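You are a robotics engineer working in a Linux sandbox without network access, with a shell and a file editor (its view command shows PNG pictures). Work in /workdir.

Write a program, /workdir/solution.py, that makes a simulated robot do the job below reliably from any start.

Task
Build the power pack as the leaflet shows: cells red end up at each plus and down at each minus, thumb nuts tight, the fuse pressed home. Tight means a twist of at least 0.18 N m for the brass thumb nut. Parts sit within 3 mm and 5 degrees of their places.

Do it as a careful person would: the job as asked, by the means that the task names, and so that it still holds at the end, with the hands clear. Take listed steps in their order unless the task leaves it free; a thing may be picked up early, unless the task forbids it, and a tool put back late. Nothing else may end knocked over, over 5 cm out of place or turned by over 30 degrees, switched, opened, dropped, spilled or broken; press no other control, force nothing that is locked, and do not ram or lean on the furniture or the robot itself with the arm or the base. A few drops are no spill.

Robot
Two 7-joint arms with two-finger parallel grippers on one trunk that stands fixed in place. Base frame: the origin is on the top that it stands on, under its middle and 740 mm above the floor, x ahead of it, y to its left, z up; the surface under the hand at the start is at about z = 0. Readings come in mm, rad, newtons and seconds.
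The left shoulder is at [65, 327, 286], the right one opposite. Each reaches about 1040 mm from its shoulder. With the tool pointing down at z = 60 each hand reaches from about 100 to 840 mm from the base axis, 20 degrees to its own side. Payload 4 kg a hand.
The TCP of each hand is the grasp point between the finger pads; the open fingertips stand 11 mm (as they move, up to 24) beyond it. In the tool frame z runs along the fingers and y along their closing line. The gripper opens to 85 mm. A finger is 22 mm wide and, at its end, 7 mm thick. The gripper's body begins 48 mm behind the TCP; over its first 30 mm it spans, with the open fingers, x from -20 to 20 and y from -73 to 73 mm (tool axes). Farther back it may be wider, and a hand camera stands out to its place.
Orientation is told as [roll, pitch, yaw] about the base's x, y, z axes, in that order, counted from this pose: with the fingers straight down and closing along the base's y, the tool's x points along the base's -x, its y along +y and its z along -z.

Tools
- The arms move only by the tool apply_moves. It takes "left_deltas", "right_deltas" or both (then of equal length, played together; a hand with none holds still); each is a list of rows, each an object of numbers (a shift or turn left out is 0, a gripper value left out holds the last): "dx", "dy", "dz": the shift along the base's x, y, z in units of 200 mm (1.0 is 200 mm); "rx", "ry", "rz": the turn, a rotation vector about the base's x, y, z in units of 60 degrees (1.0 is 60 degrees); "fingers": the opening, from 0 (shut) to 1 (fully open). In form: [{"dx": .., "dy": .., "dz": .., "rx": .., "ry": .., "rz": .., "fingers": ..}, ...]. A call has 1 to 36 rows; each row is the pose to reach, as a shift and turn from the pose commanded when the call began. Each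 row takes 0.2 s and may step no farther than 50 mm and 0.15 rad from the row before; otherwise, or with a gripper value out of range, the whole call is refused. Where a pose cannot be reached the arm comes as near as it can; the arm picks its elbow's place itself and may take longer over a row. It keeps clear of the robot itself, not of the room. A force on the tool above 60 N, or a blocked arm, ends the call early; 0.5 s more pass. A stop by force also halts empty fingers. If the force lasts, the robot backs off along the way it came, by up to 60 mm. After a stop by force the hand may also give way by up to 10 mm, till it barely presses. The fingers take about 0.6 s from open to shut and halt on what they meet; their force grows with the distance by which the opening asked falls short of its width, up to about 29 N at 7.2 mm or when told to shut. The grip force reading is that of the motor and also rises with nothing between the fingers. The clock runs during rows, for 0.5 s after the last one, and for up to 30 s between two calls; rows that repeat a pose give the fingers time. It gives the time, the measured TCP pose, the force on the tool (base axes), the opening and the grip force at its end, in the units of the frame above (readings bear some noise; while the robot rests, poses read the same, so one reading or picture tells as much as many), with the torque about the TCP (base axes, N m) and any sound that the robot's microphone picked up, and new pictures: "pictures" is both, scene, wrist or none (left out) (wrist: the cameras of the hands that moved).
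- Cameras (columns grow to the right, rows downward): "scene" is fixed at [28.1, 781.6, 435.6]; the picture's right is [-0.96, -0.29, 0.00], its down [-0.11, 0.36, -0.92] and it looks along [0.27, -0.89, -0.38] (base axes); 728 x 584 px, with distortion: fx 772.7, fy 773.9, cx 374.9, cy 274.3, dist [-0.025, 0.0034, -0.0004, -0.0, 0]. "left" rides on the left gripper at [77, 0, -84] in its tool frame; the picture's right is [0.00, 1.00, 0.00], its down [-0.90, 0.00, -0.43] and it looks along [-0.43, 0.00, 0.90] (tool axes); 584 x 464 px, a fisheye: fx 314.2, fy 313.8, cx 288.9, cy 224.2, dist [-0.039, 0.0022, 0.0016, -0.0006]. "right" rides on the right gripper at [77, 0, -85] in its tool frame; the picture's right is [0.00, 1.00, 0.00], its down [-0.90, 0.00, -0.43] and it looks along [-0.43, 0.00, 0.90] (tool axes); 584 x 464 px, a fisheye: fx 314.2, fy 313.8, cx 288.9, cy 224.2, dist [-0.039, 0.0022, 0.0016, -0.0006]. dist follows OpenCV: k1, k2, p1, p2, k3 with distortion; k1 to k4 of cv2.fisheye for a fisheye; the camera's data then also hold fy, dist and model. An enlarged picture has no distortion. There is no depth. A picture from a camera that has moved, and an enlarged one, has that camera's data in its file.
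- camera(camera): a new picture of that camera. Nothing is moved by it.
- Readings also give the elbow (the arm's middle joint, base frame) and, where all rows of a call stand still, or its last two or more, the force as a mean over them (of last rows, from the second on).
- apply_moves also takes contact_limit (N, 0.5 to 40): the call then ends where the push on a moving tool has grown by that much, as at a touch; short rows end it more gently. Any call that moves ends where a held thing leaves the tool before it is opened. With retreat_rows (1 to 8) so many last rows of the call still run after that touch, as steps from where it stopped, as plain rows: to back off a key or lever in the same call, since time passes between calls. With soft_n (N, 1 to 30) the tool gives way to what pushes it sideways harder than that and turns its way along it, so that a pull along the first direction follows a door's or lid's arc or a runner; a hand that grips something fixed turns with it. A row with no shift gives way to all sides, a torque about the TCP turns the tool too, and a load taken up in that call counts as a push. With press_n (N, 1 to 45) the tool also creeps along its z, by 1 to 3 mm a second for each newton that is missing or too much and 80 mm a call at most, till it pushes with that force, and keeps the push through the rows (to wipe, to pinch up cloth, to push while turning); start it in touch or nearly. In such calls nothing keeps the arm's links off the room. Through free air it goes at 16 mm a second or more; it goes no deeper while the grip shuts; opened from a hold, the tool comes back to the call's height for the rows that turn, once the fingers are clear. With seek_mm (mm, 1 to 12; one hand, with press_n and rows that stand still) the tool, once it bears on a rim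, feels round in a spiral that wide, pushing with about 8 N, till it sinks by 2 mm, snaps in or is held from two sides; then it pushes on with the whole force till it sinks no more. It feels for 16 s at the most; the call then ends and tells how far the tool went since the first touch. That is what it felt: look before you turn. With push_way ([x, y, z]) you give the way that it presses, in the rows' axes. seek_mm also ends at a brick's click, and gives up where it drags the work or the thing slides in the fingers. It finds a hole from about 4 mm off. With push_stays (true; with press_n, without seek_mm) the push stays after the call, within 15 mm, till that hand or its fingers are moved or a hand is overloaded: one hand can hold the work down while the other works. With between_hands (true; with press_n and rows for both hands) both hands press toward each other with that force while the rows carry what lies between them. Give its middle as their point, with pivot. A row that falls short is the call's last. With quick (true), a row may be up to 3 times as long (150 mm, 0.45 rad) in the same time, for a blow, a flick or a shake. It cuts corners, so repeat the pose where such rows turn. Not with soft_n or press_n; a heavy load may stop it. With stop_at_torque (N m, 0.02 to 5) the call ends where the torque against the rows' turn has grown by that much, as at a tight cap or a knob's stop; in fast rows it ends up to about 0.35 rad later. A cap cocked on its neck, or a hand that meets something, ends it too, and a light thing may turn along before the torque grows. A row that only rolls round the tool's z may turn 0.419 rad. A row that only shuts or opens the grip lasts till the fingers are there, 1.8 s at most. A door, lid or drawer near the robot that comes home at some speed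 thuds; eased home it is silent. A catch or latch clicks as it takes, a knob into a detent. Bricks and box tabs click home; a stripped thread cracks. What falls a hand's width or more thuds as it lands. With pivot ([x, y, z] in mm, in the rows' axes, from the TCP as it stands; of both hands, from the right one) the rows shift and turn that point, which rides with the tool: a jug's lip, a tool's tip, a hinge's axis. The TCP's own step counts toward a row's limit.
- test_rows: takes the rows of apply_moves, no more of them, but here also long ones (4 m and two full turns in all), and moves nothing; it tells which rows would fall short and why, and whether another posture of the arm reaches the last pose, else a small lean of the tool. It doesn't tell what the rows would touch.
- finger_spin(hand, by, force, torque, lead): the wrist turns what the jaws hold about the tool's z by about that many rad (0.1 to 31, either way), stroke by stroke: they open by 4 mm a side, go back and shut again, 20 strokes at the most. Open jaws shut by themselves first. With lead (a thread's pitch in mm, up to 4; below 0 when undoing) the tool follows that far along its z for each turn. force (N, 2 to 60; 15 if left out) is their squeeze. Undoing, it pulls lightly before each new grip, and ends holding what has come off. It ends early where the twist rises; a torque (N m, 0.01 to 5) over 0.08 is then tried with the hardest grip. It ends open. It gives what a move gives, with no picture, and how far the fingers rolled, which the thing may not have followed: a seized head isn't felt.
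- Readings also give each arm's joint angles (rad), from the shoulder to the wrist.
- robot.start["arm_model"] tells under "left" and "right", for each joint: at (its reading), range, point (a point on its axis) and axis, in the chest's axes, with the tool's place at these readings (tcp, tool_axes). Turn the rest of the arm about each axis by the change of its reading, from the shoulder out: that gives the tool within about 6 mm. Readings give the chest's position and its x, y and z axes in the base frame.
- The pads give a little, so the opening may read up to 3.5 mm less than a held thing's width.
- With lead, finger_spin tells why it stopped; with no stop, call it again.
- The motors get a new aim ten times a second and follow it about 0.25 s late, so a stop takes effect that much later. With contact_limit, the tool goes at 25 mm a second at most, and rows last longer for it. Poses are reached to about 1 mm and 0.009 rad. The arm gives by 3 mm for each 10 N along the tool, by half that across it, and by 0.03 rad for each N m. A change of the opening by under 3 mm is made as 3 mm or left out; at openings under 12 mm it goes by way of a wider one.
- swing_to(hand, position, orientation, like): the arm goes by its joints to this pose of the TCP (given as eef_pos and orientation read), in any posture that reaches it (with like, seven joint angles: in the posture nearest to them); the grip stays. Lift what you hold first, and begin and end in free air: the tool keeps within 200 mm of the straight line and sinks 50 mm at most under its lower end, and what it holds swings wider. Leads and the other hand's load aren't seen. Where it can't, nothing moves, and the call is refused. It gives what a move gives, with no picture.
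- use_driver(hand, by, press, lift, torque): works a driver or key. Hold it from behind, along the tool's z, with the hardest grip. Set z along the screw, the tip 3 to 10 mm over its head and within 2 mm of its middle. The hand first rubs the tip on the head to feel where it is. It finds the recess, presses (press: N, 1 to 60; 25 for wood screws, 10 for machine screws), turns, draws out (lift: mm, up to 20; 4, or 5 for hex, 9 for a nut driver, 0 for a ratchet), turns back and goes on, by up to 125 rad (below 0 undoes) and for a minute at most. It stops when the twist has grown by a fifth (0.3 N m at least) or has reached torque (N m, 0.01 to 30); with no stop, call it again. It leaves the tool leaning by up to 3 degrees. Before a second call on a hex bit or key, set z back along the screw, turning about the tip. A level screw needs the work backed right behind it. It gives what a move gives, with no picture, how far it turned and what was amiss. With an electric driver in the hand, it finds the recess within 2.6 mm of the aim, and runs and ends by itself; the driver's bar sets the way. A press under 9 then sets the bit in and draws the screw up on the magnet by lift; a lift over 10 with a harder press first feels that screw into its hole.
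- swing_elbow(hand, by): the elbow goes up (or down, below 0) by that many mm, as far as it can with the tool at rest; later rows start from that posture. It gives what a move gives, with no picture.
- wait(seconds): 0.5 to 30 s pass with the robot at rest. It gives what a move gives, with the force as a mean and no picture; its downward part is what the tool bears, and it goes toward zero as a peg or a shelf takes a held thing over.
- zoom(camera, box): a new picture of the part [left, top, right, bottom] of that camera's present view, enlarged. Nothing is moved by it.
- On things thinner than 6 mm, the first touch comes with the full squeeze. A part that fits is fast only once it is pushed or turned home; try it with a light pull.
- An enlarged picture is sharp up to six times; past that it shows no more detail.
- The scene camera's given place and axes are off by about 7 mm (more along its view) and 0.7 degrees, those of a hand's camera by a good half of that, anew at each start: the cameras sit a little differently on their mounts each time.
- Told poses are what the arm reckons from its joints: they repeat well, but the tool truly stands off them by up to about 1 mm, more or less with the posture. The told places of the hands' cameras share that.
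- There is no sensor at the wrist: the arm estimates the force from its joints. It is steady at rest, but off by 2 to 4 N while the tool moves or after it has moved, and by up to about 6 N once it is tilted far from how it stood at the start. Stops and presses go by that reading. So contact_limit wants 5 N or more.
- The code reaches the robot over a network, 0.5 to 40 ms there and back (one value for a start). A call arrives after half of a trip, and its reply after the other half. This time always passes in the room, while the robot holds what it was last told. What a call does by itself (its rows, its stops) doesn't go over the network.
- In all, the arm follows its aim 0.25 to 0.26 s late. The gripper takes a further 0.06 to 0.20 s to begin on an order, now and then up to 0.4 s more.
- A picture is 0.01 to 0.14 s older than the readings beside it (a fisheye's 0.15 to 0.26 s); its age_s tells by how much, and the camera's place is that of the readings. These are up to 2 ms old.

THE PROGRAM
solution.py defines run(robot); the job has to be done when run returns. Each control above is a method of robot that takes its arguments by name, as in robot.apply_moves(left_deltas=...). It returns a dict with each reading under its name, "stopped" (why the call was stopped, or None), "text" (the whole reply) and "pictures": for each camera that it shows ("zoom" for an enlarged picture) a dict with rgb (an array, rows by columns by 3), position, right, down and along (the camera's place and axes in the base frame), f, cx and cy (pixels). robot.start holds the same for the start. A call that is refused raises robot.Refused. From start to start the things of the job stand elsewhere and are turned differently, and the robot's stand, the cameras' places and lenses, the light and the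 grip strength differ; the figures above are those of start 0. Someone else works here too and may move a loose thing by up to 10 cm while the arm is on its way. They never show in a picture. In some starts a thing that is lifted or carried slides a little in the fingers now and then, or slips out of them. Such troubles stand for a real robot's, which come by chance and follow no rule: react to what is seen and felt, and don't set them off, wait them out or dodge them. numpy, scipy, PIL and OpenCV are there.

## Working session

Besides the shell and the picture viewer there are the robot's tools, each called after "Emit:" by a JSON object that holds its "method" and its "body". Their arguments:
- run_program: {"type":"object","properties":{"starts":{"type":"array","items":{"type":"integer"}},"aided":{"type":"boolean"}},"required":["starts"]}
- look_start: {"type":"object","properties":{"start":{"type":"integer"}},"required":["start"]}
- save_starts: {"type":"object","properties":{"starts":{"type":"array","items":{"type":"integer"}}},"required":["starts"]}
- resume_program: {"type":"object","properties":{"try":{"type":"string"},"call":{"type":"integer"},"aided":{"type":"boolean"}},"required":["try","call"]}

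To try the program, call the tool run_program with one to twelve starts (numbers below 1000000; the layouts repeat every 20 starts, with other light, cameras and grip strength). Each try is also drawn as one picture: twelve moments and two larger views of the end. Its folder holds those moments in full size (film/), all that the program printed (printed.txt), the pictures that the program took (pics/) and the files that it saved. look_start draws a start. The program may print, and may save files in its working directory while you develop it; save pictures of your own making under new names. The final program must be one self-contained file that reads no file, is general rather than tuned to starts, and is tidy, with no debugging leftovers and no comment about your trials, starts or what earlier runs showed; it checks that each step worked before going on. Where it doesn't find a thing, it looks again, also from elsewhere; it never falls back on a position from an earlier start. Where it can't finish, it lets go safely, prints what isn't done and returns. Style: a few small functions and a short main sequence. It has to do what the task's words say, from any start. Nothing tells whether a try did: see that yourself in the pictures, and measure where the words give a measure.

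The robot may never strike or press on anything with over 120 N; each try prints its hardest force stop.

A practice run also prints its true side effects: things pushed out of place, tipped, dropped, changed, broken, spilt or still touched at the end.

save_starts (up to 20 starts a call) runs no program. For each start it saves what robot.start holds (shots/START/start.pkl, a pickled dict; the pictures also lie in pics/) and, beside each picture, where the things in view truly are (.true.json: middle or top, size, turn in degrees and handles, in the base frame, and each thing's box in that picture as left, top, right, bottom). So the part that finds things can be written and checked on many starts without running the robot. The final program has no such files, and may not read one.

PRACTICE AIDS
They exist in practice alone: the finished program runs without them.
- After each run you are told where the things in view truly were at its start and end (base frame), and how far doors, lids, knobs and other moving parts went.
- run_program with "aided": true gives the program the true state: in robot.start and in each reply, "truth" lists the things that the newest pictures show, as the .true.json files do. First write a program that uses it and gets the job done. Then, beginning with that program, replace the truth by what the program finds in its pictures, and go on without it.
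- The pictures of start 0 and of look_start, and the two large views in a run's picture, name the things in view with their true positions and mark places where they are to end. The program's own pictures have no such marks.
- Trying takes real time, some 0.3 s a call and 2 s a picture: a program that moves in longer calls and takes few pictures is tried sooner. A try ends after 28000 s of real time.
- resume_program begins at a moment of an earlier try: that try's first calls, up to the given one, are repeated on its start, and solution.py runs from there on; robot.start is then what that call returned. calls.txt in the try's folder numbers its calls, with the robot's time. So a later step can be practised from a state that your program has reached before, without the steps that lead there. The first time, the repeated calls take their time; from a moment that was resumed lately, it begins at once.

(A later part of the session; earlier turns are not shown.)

View /workdir/runs/020_start8/film.png

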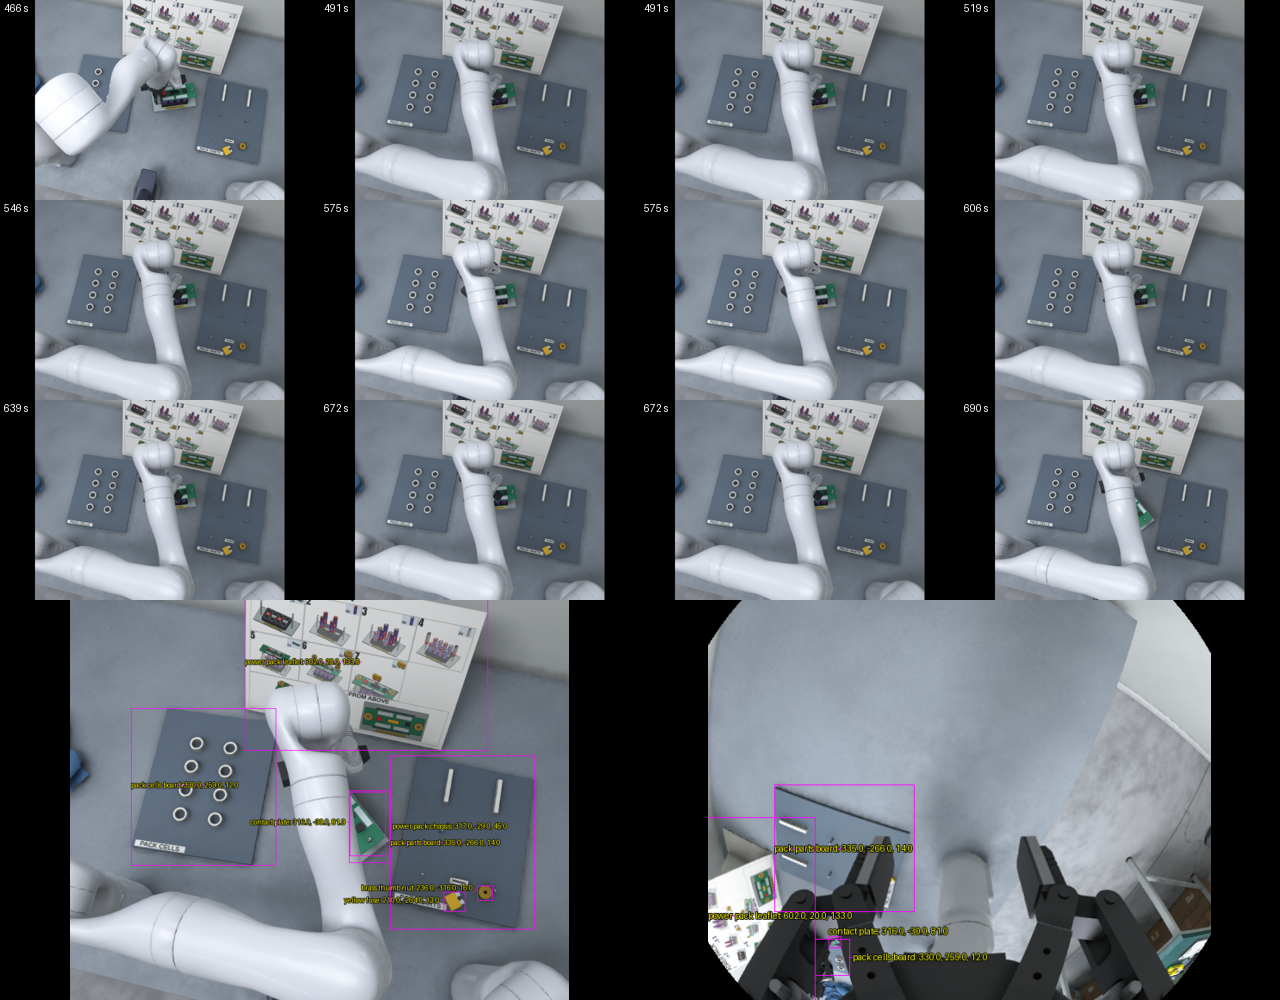

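```bash
cd /workdir; wc -l src/*.py dev/*.py; cat src/a_shapes.py
```

```text
  185 src/a_shapes.py
  165 src/b_vision.py
  182 src/d_arm.py
   94 src/e_plan.py
  144 src/f_job.py
   69 dev/debug.py
   15 dev/exp1.py
   21 dev/exp2.py
   28 dev/exp3.py
   20 dev/exp4.py
   17 dev/geo1.py
   59 dev/geo2.py
   60 dev/lib0.py
   14 dev/off.py
   21 dev/sheet.py
   14 dev/tile.py
   80 dev/vis0.py
 1188 total
"""Builds the power pack: cells, spacers, contact plate, thumb nuts, fuse.

Each part is found with the hand cameras, measured by fitting its outline to an
enlarged picture, measured again in the fingers and then set on its seat.
Lengths are in mm, angles in rad, and a pose is a 4 x 4 matrix.
"""
from collections import namedtuple
from itertools import product

import cv2
import numpy as np
from numpy.linalg import inv, norm
from scipy import ndimage
from scipy.spatial.transform import Rotation


    """A step went wrong; it can be tried anew after another look."""


class GiveUp(Exception):
    """A step cannot be done."""


# ---------------------------------------------------------------- geometry

X, Y, UP = np.eye(3)


def unit(v):
    return np.asarray(v, float) / np.maximum(norm(v, axis=-1, keepdims=True), 1e-9)


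def frame(at=(0, 0, 0), turn=(0, 0, 0)):
    pose = np.eye(4)
    pose[:3, :3], pose[:3, 3] = cv2.Rodrigues(np.asarray(turn, float))[0], at
    return pose


def axes(at, y, z):
    pose = frame(at)
    pose[:3, :3] = np.transpose([np.cross(y, z), y, z])
    return pose


def spin(angle):
    return frame(turn=UP * angle)


def spins(count, span=2 * np.pi):
    return [spin(span * i / count) for i in range(count)]


def apply(pose, points):
    return np.asarray(points) @ pose[:3, :3].T + pose[:3, 3]


def shifted(pose, by):
    return frame(by) @ pose


def turn_between(a, b):
    return Rotation.from_matrix(b[:3, :3] @ a[:3, :3].T).as_rotvec()


def apart(a, b):
    return norm(a[:3, 3] - b[:3, 3])


def angle_between(u, v):
    return np.arctan2(norm(np.cross(u, v)), u @ v)


def ring(size, z, x=0, y=0, corners=24):
    a = np.arange(corners) * 2 * np.pi / corners
    return np.c_[x + size / 2 * np.cos(a), y + size / 2 * np.sin(a), np.full(corners, z)]


def rod(size, low, high, x=0, y=0, corners=24):
    return np.vstack([ring(size, z, x, y, corners) for z in (low, high)])


def block(length, width, low, high, x=0, y=0):
    return np.array(list(product((x - length / 2, x + length / 2), (y - width / 2, y + width / 2), (low, high))))


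def bounds(points):
    return points.min(0), points.max(0)


# ---------------------------------------------------------------- the parts

LIGHT, RED, MAGENTA, YELLOW, WARM, CREAM = unit(
    [[1, 1, 1], [2, -1, -1], [1, -2, 1], [1, 1, -2], [1, 0, -1], [2, 1, 0]])
DARK, GREEN, ANY = -LIGHT, -MAGENTA, np.zeros(3)

# A convex patch whose outline shows in a picture: its corners, the colour in which it differs
# from what is around it, and the way that it must face the camera (longer: from more sides).
Patch = namedtuple("Patch", "corners colour facing", defaults=[None])
ABOVE, STEEP = UP * 4, UP * 1.06
COLUMNS, ROWS, STUDS = (-37.5, -12.5, 12.5, 37.5), (-18, 18), (-68, 68)
BLOCK_TOP, PLATE_TOP, STUD_TOP = 27, 76.8, 89.4


class Kind:
    """A sort of part. It is gripped along its y axis, at most `depth` below its top."""

    def __init__(self, name, patches, body, balls, depth=0, grips=(np.eye(4),)):
        self.name, self.patches, self.body, self.depth, self.grips = name, patches, body, depth, grips
        self.balls = np.array(balls, float)
        self.width = np.ptp(body[:, 1])


def stick(radius, low, high, x=0):
    return [(x, 0, z, radius) for z in np.linspace(low + radius, high - radius, int((high - low) / radius))]


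def slab(length, width, z, radius, step):
    xs, ys = (np.linspace(radius - s / 2, s / 2 - radius, int(s / step) + 1) for s in (length, width))
    return [(x, y, z, radius) for x in xs for y in ys]


CELL_BODY = np.vstack([rod(18.3, -31.5, 31.5), rod(16.3, -32.5, 32.5)])
CELL = Kind("cell", [
    Patch(CELL_BODY, MAGENTA), Patch(np.vstack([rod(18.15, 24.5, 31.5), ring(16.2, 32.5)]), WARM),
    Patch(ring(7.6, 32.7), GREEN, ABOVE), Patch(ring(13.35, -32.7), GREEN, -ABOVE),
], CELL_BODY, stick(9, -32.5, 32.5), 18, spins(12, np.pi))

TUBE = Kind("spacer tube", [
    Patch(rod(14, -34.3, 34.3), ANY), Patch(ring(6, 33), DARK, UP * 1.5), Patch(ring(6, -33), DARK, -UP * 1.5),
], rod(14, -34.3, 34.3), stick(7, -34.3, 34.3), 18, spins(12, np.pi))

PLATE = Kind("contact plate", [
    Patch(block(160, 56, -4, 0), GREEN), Patch(block(14, 14, 0, 12, -39), RED),
    Patch(block(14, 14, 0, 12, 39), MAGENTA), Patch(block(34, 11.5, 0, 10), MAGENTA),
    *[Patch(ring(7, 0, x), MAGENTA, UP * 1.5) for x in STUDS],
    *[Patch(block(42.2, 12, 0.1, 0.1, x, y), MAGENTA, ABOVE) for x in (-25, 25) for y in (-19, 19)],
], block(160, 56, -4, 0), slab(160, 56, -2, 3, 9) + slab(92, 14, 5, 7, 12), 6)

NUT_DISC = np.vstack([rod(26, -5.6, 4.8, corners=14), rod(25.4, -6, 5.2, corners=14)])
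NUT = Kind("thumb nut", [
    Patch(NUT_DISC, YELLOW), Patch(ring(25.4, 5.2, corners=14), ANY, ABOVE), Patch(ring(7, 5.2, corners=14), DARK, ABOVE),
], np.vstack([NUT_DISC, ring(12, -9.7)]), [(*p, 6) for p in ring(15, 0, corners=8)], 8, spins(7, np.pi))

FUSE_BLADES = [block(1, 8, -19.6, -10.4, 0, y) for y in (-8, 8)]
FUSE = Kind("fuse", [Patch(block(8.4, 29, -10.3, 10.3), YELLOW), *[Patch(b, -YELLOW + LIGHT) for b in FUSE_BLADES]],
            np.vstack([block(8.7, 29, -10.4, 10.4), *FUSE_BLADES]),
            [(0, y, z, 4.5) for y in (-10, -3, 3, 10) for z in (-15, -7, 0, 6)], 14)

CHASSIS = Kind("chassis", [
    Patch(block(104, 64, 4, BLOCK_TOP), DARK), Patch(block(169.2, 89, 4, 4), ANY),
    *[Patch(block(20.1, 12, BLOCK_TOP, BLOCK_TOP, x), c, ABOVE) for x, c in zip(COLUMNS, (RED, LIGHT) * 2)],
    *[Patch(ring(10, 7.8, x, y, 12), LIGHT, UP * 1.03) for x in COLUMNS for y in ROWS],
    *[Patch(ring(2.9, STUD_TOP, x, 0, 12), LIGHT, UP * 1.3) for x in STUDS],
], block(170, 90, 0, 4), slab(170, 90, 0, 4, 9) + slab(104, 64, 18, 9, 12)
    + stick(3, 0, STUD_TOP, -68) + stick(3, 0, STUD_TOP, 68))

STUD_TIPS = Kind("studs", [
    *[Patch(np.vstack([rod(5, PLATE_TOP + 1, STUD_TOP - 1.2, x, 0, 12), ring(2.9, STUD_TOP, x, 0, 12)]), MAGENTA)
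      for x in STUDS],
], block(141, 5, PLATE_TOP, STUD_TOP), [])


class Part(namedtuple("Part", "kind pose")):
    """A thing at a pose."""

    @property
    def at(self):
        return self.pose[:3, 3]

    @property
    def body(self):
        return apply(self.pose, self.kind.body)

    @property
    def balls(self):
        return np.c_[apply(self.pose, self.kind.balls[:, :3]), self.kind.balls[:, 3]]

    @property
    def low(self):
        return self.body[:, 2].min()

    @property
    def top(self):
        return self.body[:, 2].max()
```

```bash
cd /workdir; cat src/b_vision.py
```

```text
# ---------------------------------------------------------------- measuring in pictures

class View:
    """A picture with its camera; `mount` is how the camera sits off its told pose."""

    def __init__(self, picture, mount):
        self.data, self.rgb = picture, picture["rgb"].astype(np.float32)
        self.told = axes(picture["position"], unit(picture["down"]), unit(picture["along"]))
        self.pose = self.told @ mount
        self.at = self.pose[:3, 3]
        self.free = np.full(self.rgb.shape[:2], 1e6, np.float32)

    def local(self, points):
        return (points - self.at) @ self.pose[:3, :3]

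    def project(self, points):
        return to_pixels(self.data, self.local(points))

    def sample(self, pixels, image):
        pixels = np.asarray(pixels, np.float32)
        return cv2.remap(image, pixels[..., 0], pixels[..., 1], cv2.INTER_LINEAR, borderMode=cv2.BORDER_REPLICATE)

    def behind(self, bodies, nearer=0):
        """Notes convex bodies that hide what lies behind them."""
        layer = np.full_like(self.free, 1e6)
        for near, body in sorted(((norm(b - self.at, axis=1).min(), b) for b in bodies), key=lambda e: -e[0]):
            if self.local(body)[:, 2].min() > 10:
                cv2.fillConvexPoly(layer, cv2.convexHull(self.project(body).astype(np.int32)), near - nearer)
        self.free = np.minimum(self.free, cv2.erode(layer, np.ones((7, 7))))
        return self

    def shows(self, points, pixels):
        last = np.array(self.free.shape[::-1]) - 1
        index = np.clip(pixels, 0, last).astype(int)
        inside = np.all((pixels > 4) & (pixels < last - 4), axis=-1)
        return inside & (norm(points - self.at, axis=-1) < self.free[index[..., 1], index[..., 0]])


def to_pixels(lens, points):
    flat, ahead = points[..., :2], points[..., 2:]
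    if lens.get("model") == "fisheye":
        a = np.arctan2(norm(flat, axis=-1, keepdims=True), ahead)
        flat = unit(flat) * a * np.polyval([*lens["dist"][::-1], 1], a * a)
    else:
        flat = flat / np.maximum(ahead, 1)
    return flat * [lens["f"], lens.get("fy", lens["f"])] + [lens["cx"], lens["cy"]]


def outline(view, kind, pose, spacing=1.7):
    """Points on the outlines of a part (in its own frame), their outward normals in the picture, and colours."""
    eye, found = apply(inv(pose), view.at), []
    for corners, colour, facing in kind.patches:
        if facing is None or unit(eye - corners.mean(0)) @ facing > 1:
            pixels = view.project(apply(pose, corners))
            start = cv2.convexHull(pixels.astype(np.float32), returnPoints=False).ravel()
            end = np.roll(start, -1)
            counts = np.maximum(norm(corners[start] - corners[end], axis=1) // spacing, 1).astype(int)
            share = np.concatenate([(np.arange(n) + 0.5) / n for n in counts])[:, None]
            start, end = np.repeat(start, counts), np.repeat(end, counts)
            normals = unit(pixels[end] - pixels[start])[:, ::-1] * [1, -1]
            found.append((corners[start] * (1 - share) + corners[end] * share, normals, np.tile(colour, (len(end), 1))))
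    return [np.vstack(column) for column in zip(*found)]


def contrast(step, colours):
    """How much of a step in colour goes the expected way; where none is expected, any step counts."""
    return np.where(colours.any(axis=-1), np.sum(step * colours, axis=-1), norm(step, axis=-1) / 2)


def nearest_edges(view, pixels, normals, colours, reach):
    """Finds along each normal, within about `reach` pixels, the edge of that colour, and its strength."""
    steps, rows = np.arange(-int(reach) - 5, int(reach) + 6), np.arange(len(pixels))
    lines, across = pixels[:, None] + normals[:, None] * steps[:, None], (normals[:, ::-1] * [1, -1])[:, None]
    profile = sum(view.sample(lines + across * side, view.rgb) for side in (-1.5, 0, 1.5)) / 3
    fall = contrast(-ndimage.gaussian_filter1d(np.log(profile + 20), 1, axis=1, order=1), colours[:, None])
    best = np.argmax((fall * np.exp(-0.5 * (steps / reach) ** 2))[:, 3:-3], axis=1) + 3
    strength = fall[rows, best]
    change = norm(ndimage.gaussian_filter1d(profile ** 2.2, 1, axis=1, order=1), axis=2)
    best += np.argmax([change[rows, best + k] for k in range(-2, 3)], axis=0) - 2
    before, peak, after = (change[rows, best + k] for k in (-1, 0, 1))
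    offset = steps[best] + np.clip((before - after) / np.minimum(before - 2 * peak + after, -1e-6) / 2, -1, 1)
    return pixels + normals * offset[:, None], strength


class Match:
    """The edges in a view that lie nearest to a part's outline."""

    def __init__(self, view, kind, pose, reach, floor):
        self.view, self.size = view, norm(pose[:3, 3] - view.at) / view.data["f"]
        points, normals, colours = outline(view, kind, pose)
        world = apply(pose, points)
        pixels = view.project(world)
        edges, strength = nearest_edges(view, pixels, normals, colours, max(2, reach / self.size))
        seen = view.shows(world, pixels) & (world[:, 2] > floor)
        self.points, self.edges, self.normals = (a[seen & (strength > 0.02)] for a in (points, edges, normals))
        self.seen = seen.sum()

    def misfit(self, pose, camera):
        pixels = to_pixels(self.view.data, apply(inv(camera) @ pose, self.points))
        return np.sum((pixels - self.edges) * self.normals, axis=1) * self.size

    def score(self, pose):
        return np.sum(abs(self.misfit(pose, self.view.pose)) < max(0.35, self.size)) / max(self.seen, 30)


def settle(misfit, start, spread, scale):
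    """One robust least-squares step for parameters that are expected within `spread` of zero."""
    error, step = misfit(start), np.zeros(len(start))
    slopes = np.transpose([(misfit(start + nudge) - error) / 1e-4 for nudge in np.eye(len(start)) * 1e-4])
    for _ in range(8):
        weighted = slopes.T / (1 + ((error + slopes @ step) / scale) ** 2) ** 2 / max(scale * 2, 0.4) ** 2
        step = -np.linalg.solve(weighted @ slopes + np.diag(spread ** -2.0), weighted @ error + start / spread ** 2)
    return start + step


Fit = namedtuple("Fit", "part score match")


def fit(view, part, spread, reach=4, floor=-10, basis=np.eye(4)):
    """Moves a part's outline onto the edges in a view.

    `spread` is how far it may be off, as shifts along and turns about the axes of `basis`.
    The score is the share of its visible outline that lies on an edge in the end.
    """
    def pose_of(c):
        return frame(part.at + basis[:3, :3] @ c[:3], basis[:3, :3] @ c[3:]) @ shifted(part.pose, -part.at)

    change = np.zeros(6)
    for span in [r for r in (10, 8, 6, 4, 4, 3, 2, 2, 1.4, 1, 1, 0.7) if r <= reach]:
        match = Match(view, part.kind, pose_of(change), span, floor)
        change = settle(lambda c: match.misfit(pose_of(c), view.pose), change, np.array(spread, float),
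                        max(span, 2 * match.size) / 4)
    return Fit(Part(part.kind, pose_of(change)), match.score(pose_of(change)), match)


def search(view, guesses, enough, *arguments, **options):
    """Fits from one guess after another, until a fit is good enough; gives the best."""
    best = None
    for guess in guesses:
        found = fit(view, guess, *arguments, **options)
        best = found if best is None or found.score > best.score else best
        if best.score > enough:
            break
    return best


def around(part, distance):
    return [part] + [Part(part.kind, shifted(part.pose, by)) for by in ring(2 * distance, 0, corners=6)]


def solve_mount(fits):
    """From fits of the chassis in several views: how the camera sits off its told pose, and how far they disagree."""
    def misfit(c):
        chassis, mount, slacks = level @ frame([c[6], c[7], 0], UP * c[8]), frame(c[:3], c[3:6]), c[9:].reshape(-1, 3)
        return np.concatenate([f.match.misfit(shifted(chassis, slack), f.match.view.told @ mount)
                               for f, slack in zip(fits, slacks)])

    first, change = fits[0].part.pose, np.zeros(9 + 3 * len(fits))
    level = frame([*first[:2, 3], 0], UP * np.arctan2(first[1, 0], first[0, 0]))
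    spread = np.array([4, 4, 7, 0.01, 0.01, 0.01, 30, 30, 0.3] + [0.4] * 3 * len(fits))
    for scale in (10, 3, 1, 0.5):
        change = settle(misfit, change, spread, scale)
    return frame(change[:3], change[3:6]), abs(change[9:]).max()
```

```bash
cd /workdir; cat src/d_arm.py src/e_plan.py
```

```text
# ---------------------------------------------------------------- the arms

UPPER_ARM, FOREARM, HAND = 421, 314, 309.5
DOWN = frame(turn=Y * np.pi)
CARRY = 106
ROW = ("dx", "dy", "dz", "rx", "ry", "rz")


def fingertip(opening):
    """How far the fingertips stand beyond the TCP."""
    return np.sqrt(57.15 ** 2 - (opening / 2 - 6.2) ** 2) - 33.15


def hand_blocks(opening):
    """The hand as blocks in the tool frame: two fingers first, then their links, body, wrist and camera."""
    tip = fingertip(opening)
    fingers = [block(22, 7.5, tip - 38, tip, 0, side * (opening / 2 + 3.75)) for side in (-1, 1)]
    links = [block(28, 26, -48, tip - 22, 0, side * (opening / 2 + 13)) for side in (-1, 1)]
    return fingers + links + [block(40, 142, -100, -42), block(92, 92, -360, -85), block(76, 48, -122, -72, 72)]


class Arm:
    def __init__(self, robot, name, readings):
        self.robot, self.name, self.readings = robot, name, readings
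        self.side = 1 if name == "left" else -1
        self.shoulder = np.array([60.0, 330 * self.side, 286])
        self.lens, self.mount = self.call("camera", camera=name)["pictures"][name], np.eye(4)
        self.camera = inv(self.pose) @ View(self.lens, self.mount).told
        self.aim, self.held, self.parked = self.pose, None, False

    @property
    def pose(self):
        pose = frame(self.read("eef_pos"))
        pose[:3, :3] = Rotation.from_euler("xyz", self.read("orientation")).as_matrix()
        return pose @ DOWN

    def read(self, what):
        return np.array(self.readings[f"{self.name}_{what}"], float)

    def call(self, control, **arguments):
        try:
            reply = getattr(self.robot, control)(**arguments)
        except self.robot.Refused as refusal:
            raise Again(f"the robot refused: {refusal}")
        self.readings.update(reply)
        return reply

    def wrist_axes(self, wrist, way):
        """With the elbow straight up: the wrist's bend, its axis, and how far that is rolled from level."""
        out = wrist - self.shoulder
        level, reach = unit(np.cross(UP, out)), norm(out)
        dip = np.arccos(np.clip((FOREARM ** 2 + reach ** 2 - UPPER_ARM ** 2) / (2 * FOREARM * reach), -1, 1))
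        forearm = apply(frame(turn=level * dip), unit(out))
        axis = unit(np.cross(forearm, way))
        return angle_between(forearm, way), axis, angle_between(axis, level)

    def posture(self, pose):
        """The shoulder-to-wrist distance and the wrist's roll, bend and twist at a pose."""
        way = pose[:3, 2]
        wrist = pose[:3, 3] - HAND * way
        bend, axis, roll = self.wrist_axes(wrist, way)
        twist = np.arctan2(pose[:3, 0] @ axis, pose[:3, 0] @ np.cross(way, axis))
        return norm(wrist - self.shoulder), roll, bend, twist

    def strain(self, pose, spare_twist=0.0):
        """Zero for an easy pose, more near the joints' ends, infinite beyond them."""
        reach, roll, bend, twist = self.posture(pose)
        room = min((reach - 252) / 30, (722 - reach) / 30, (2.3 - roll) / 0.8,
                   (bend - 0.3) / 0.3, (1.95 - bend) / 0.2, (2.9 - spare_twist - abs(twist)) / 0.5)
        return np.inf if room < 0 else max(0, 1 - room) * 2

    def flight(self, start, goal):
        """Poses from start to goal that keep the wrist off the shoulder and twist it the way that it can go."""
        first, last = self.posture(start)[3], self.posture(goal)[3]
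        here = norm(start[:2, 3] - self.pose[:2, 3]) < 1
        if here and abs(first + self.side * self.read("joint angles")[6]) > 4:
            first -= np.sign(first) * 2 * np.pi
        nearest, poses = min(280, self.posture(start)[0], self.posture(goal)[0]), []
        for t in np.linspace(0, 1, 160):
            way = unit(start[:3, 2] * (1 - t) + goal[:3, 2] * t)
            wrist = start[:3, 3] * (1 - t) + goal[:3, 3] * t - HAND * way
            out = wrist - self.shoulder
            wrist[:2] += unit(out[:2]) * max(0, np.sqrt(max(0, nearest ** 2 - out[2] ** 2)) - norm(out[:2]))
            axis = self.wrist_axes(wrist, way)[1]
            poses.append(axes(wrist + HAND * way, -axis, way) @ spin(-(first * (1 - t) + last * t)))
        return poses

    def route(self, start, goal, height):
        """Up to the height, across, and down to the goal."""
        over_start, over_goal = (shifted(p, UP * max(0, height - p[2, 3])) for p in (start, goal))
        return thin_out(line(start, over_start) + self.flight(over_start, over_goal) + line(over_goal, goal), start)

    def rows(self, poses, **extra):
        changes = [np.r_[(p[:3, 3] - self.aim[:3, 3]) / 200, turn_between(self.aim, p) / (np.pi / 3)] for p in poses]
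        return {f"{self.name}_deltas": [dict(zip(ROW, change.tolist()), **extra) for change in changes]}

    def play(self, poses, opening=None, **options):
        """One call's rows. They count from the pose last commanded, which is known better than it can be read."""
        fingers = {} if opening is None else {"fingers": float(np.clip(opening / 85, 0, 1))}
        stopped = self.call("apply_moves", **self.rows(poses, **fingers), **options)["stopped"]
        self.aim = self.pose if stopped or not near(self.pose, poses[-1], 8) else poses[-1]
        return stopped

    def follow(self, poses, **options):
        """Goes through the poses; tells why it was stopped, if it was."""
        for i in range(0, len(poses), 36):
            stopped = self.play(poses[i:i + 36], **options)
            if stopped:
                return stopped
        return None

    def move(self, goal, step=40, **options):
        return self.follow(line(self.aim, goal, step, 0.13), **options)

    def reach(self, goal, step=40):
        """A straight move through free air."""
        self.expect(goal, self.move(goal, step))
        self.aim = between(self.aim, self.pose, 0.2 if near(self.pose, goal, 1.2) else 1)
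        if not near(self.aim, goal, 1):
            self.expect(goal, self.move(goal))

    def expect(self, goal, stopped):
        if stopped or not near(self.pose, goal, 5):
            raise Again(f"the {self.name} hand did not get there: {stopped or 'out of reach'}")

    def height(self, pose):
        """The TCP height at which the hand and its load clear everything on the table."""
        points = np.vstack(hand_blocks(20) + ([self.held.body] if self.held else []))
        return CARRY - (points @ pose[2, :3]).min()

    def travel(self, goal):
        start = self.aim
        self.expect(goal, self.follow(self.route(start, goal, max(self.height(start), self.height(goal))) + [goal]))

    def can_follow(self, poses):
        poses = poses[::-1][::-(-len(poses) // 36)][::-1]
        return "short" not in self.call("test_rows", **self.rows(poses))["text"]

    def grip(self, opening):
        self.play([self.aim], opening)
        return float(self.read("grip_width"))

    def view(self, picture):
        """The view from this hand, in which the hand hides all that it covers or borders on."""
        return View(picture, self.mount).behind(apply(self.pose, hand_blocks(self.read("grip_width") - 1)[:5]), 60)

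    def picture(self):
        return self.view(self.call("camera", camera=self.name)["pictures"][self.name])

    def zoom(self, points, margin=8):
        """An enlarged picture of the points and of `margin` mm round them."""
        local = apply(inv(self.pose @ self.camera @ self.mount), points)
        low, high = bounds(to_pixels(self.lens, local))
        half = max(44, (high - low).max() / 2 + margin * self.lens["f"] / norm(local, axis=1).mean())
        size = np.array(self.lens["rgb"].shape[1::-1]) - 1
        middle = np.clip((low + high) / 2, 20, size - 20)
        box = np.r_[np.maximum(middle - half, 0), np.minimum(middle + half, size)]
        return self.view(self.call("zoom", camera=self.name, box=box.tolist())["pictures"]["zoom"])


def near(a, b, within):
    return apart(a, b) < within and norm(turn_between(a, b)) < within / 110


def between(a, b, share):
    return frame(a[:3, 3] * (1 - share) + b[:3, 3] * share, turn_between(a, b) * share) @ shifted(a, -a[:3, 3])


def line(start, goal, step=2, turn_step=0.01):
    count = int(max(apart(start, goal) / step, norm(turn_between(start, goal)) / turn_step)) + 1
    return [between(start, goal, (i + 1) / count) for i in range(count)]


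def thin_out(poses, start, step=42, turn=0.13):
    """Keeps as few of the closely spaced poses as give steps within the limits."""
    kept = [start]
    for before, pose in zip([start] + poses, poses):
        if apart(kept[-1], pose) > step or np.sum(kept[-1][:3, :3] * pose[:3, :3]) < 1 + 2 * np.cos(turn):
            kept.append(before)
    return kept[1:] + [poses[-1]]


# ---------------------------------------------------------------- choosing a grasp

LEANS = np.radians([0, 10, -10, 20, -20, 30, -30, 42, -42, 50, -50])
PLAY = 12
ROBOT_BODY = np.array([(60, y, z, 52) for y in (-330, 330) for z in range(0, 340, 30)]
                      + [(x, 0, z, 42) for x in (0, 30) for z in (30, 70, 100)]
                      + [(0, 0, z, 25) for z in range(130, 500, 30)], float)
Plan = namedtuple("Plan", "cost arm part grasp goal")


def upright(part):
    return abs(part.pose[2, 2]) > 0.85


def finger_pose(part, across, way):
    """The tool pose that has the pads' bite on the part's middle, or on the half that will be its upper one."""
    tool, tip = axes((0, 0, 0), across, way), fingertip(part.kind.width)
    pad = apply(tool, np.mgrid[-11:12:2, 0:1, tip - 36:tip + 1:2].reshape(3, -1).T)
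    middle, low = part.at, part.top - part.kind.depth
    if not upright(part):
        along = part.pose[:3, 2]
        middle, low = middle - along * (along @ way) * np.ptp(part.kind.body[:, 2]) / 5, part.low + 1.2
    pad[:, 2] += low - pad[:, 2].min()
    bite = pad[pad[:, 2] < max(part.top, low + 2)].mean(0)
    return shifted(tool, [*(middle - bite)[:2], pad[0, 2] - apply(tool, [-11, 0, tip - 36])[2]])


def grasps(part):
    """Every way to take a part: the part, turned so that the fingers close along its y, and the tool pose."""
    for turn in part.kind.grips:
        turned = Part(part.kind, part.pose @ turn)
        x, across, z = turned.pose[:3, :3].T
        if abs(across[2]) < 0.12:
            square = min((x, -x, z, -z), key=lambda v: v[2])
            for side, lean in product((1, -1), LEANS):
                yield turned, finger_pose(turned, across * side, apply(frame(turn=across * lean), square))


def lean_of(tool):
    return angle_between(tool[:3, 2], -UP)


def backed_off(tool, by):
    return tool @ frame((0, 0, -by))


def hover_over(arm, grasp):
    return backed_off(grasp, max(45, (CARRY + 24 - grasp[2, 3]) * np.cos(lean_of(grasp))))


def clearance(tool, opening, balls, leaflet_x):
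    """The least gap between the hand and the things round it, the table and the leaflet."""
    blocks = np.array(hand_blocks(opening))
    low, high = blocks.min(1), blocks.max(1)
    centres = apply(inv(tool), balls[:, :3])[:, None]
    gaps = norm(np.maximum(np.maximum(low - centres, centres - high), 0), axis=2) - balls[:, 3:]
    corners = apply(tool, blocks)
    by_leaflet = corners[(abs(corners[..., 1]) < 290) & (corners[..., 2] < 290)]
    return min(gaps.min(), corners[2:, :, 2].min() - 10,
               np.min(leaflet_x - 15 + 0.7 * by_leaflet[:, 2] - by_leaflet[:, 0], initial=99))


def make_plans(arms, part, goals, balls, leaflet_x, for_screwing=False):
    """The ways to take a part and bring it to one of the goal poses, the best first."""
    def cost(arm, tool, others, spare_twist=0.0):
        total = (lean_of(tool) / 0.35) ** 2 + (np.inf if lean_of(tool) > 0.93 else 0)
        for pose in [tool] + others:
            if total < np.inf:
                total += arm.strain(pose, spare_twist) / 2
        for pose in [tool] + others:
            if total < np.inf:
                gap = clearance(pose, part.kind.width + PLAY, balls, leaflet_x)
                total += np.inf if gap < 0 else max(0, 8 - gap) ** 2 / 12
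        return total

    plans, placings = [], {}
    for arm, (turned, grasp) in product(arms, list(grasps(part))):
        hold = inv(turned.pose) @ grasp
        lifted = shifted(grasp, UP * (CARRY - part.low))
        picking = cost(arm, grasp, [backed_off(grasp, 25), hover_over(arm, grasp), lifted])
        if picking == np.inf:
            continue
        key = (arm.name, *np.round(hold[:3, :3] * 20).ravel())
        if key not in placings:
            placings[key] = [
                np.inf if for_screwing and lean_of(goal @ hold) > 0.05 else
                cost(arm, goal @ hold, [shifted(goal @ hold, UP * 60)], STROKE / 2 * for_screwing) for goal in goals]
        for goal, placing in zip(goals, placings[key]):
            if placing < np.inf:
                twisting = abs(arm.posture(grasp)[3] - arm.posture(goal @ hold)[3])
                plans.append(Plan(picking + placing + twisting / 8 + 0.7 * arm.parked, arm, turned, grasp, goal))
    return sorted(plans, key=lambda plan: plan.cost)
```

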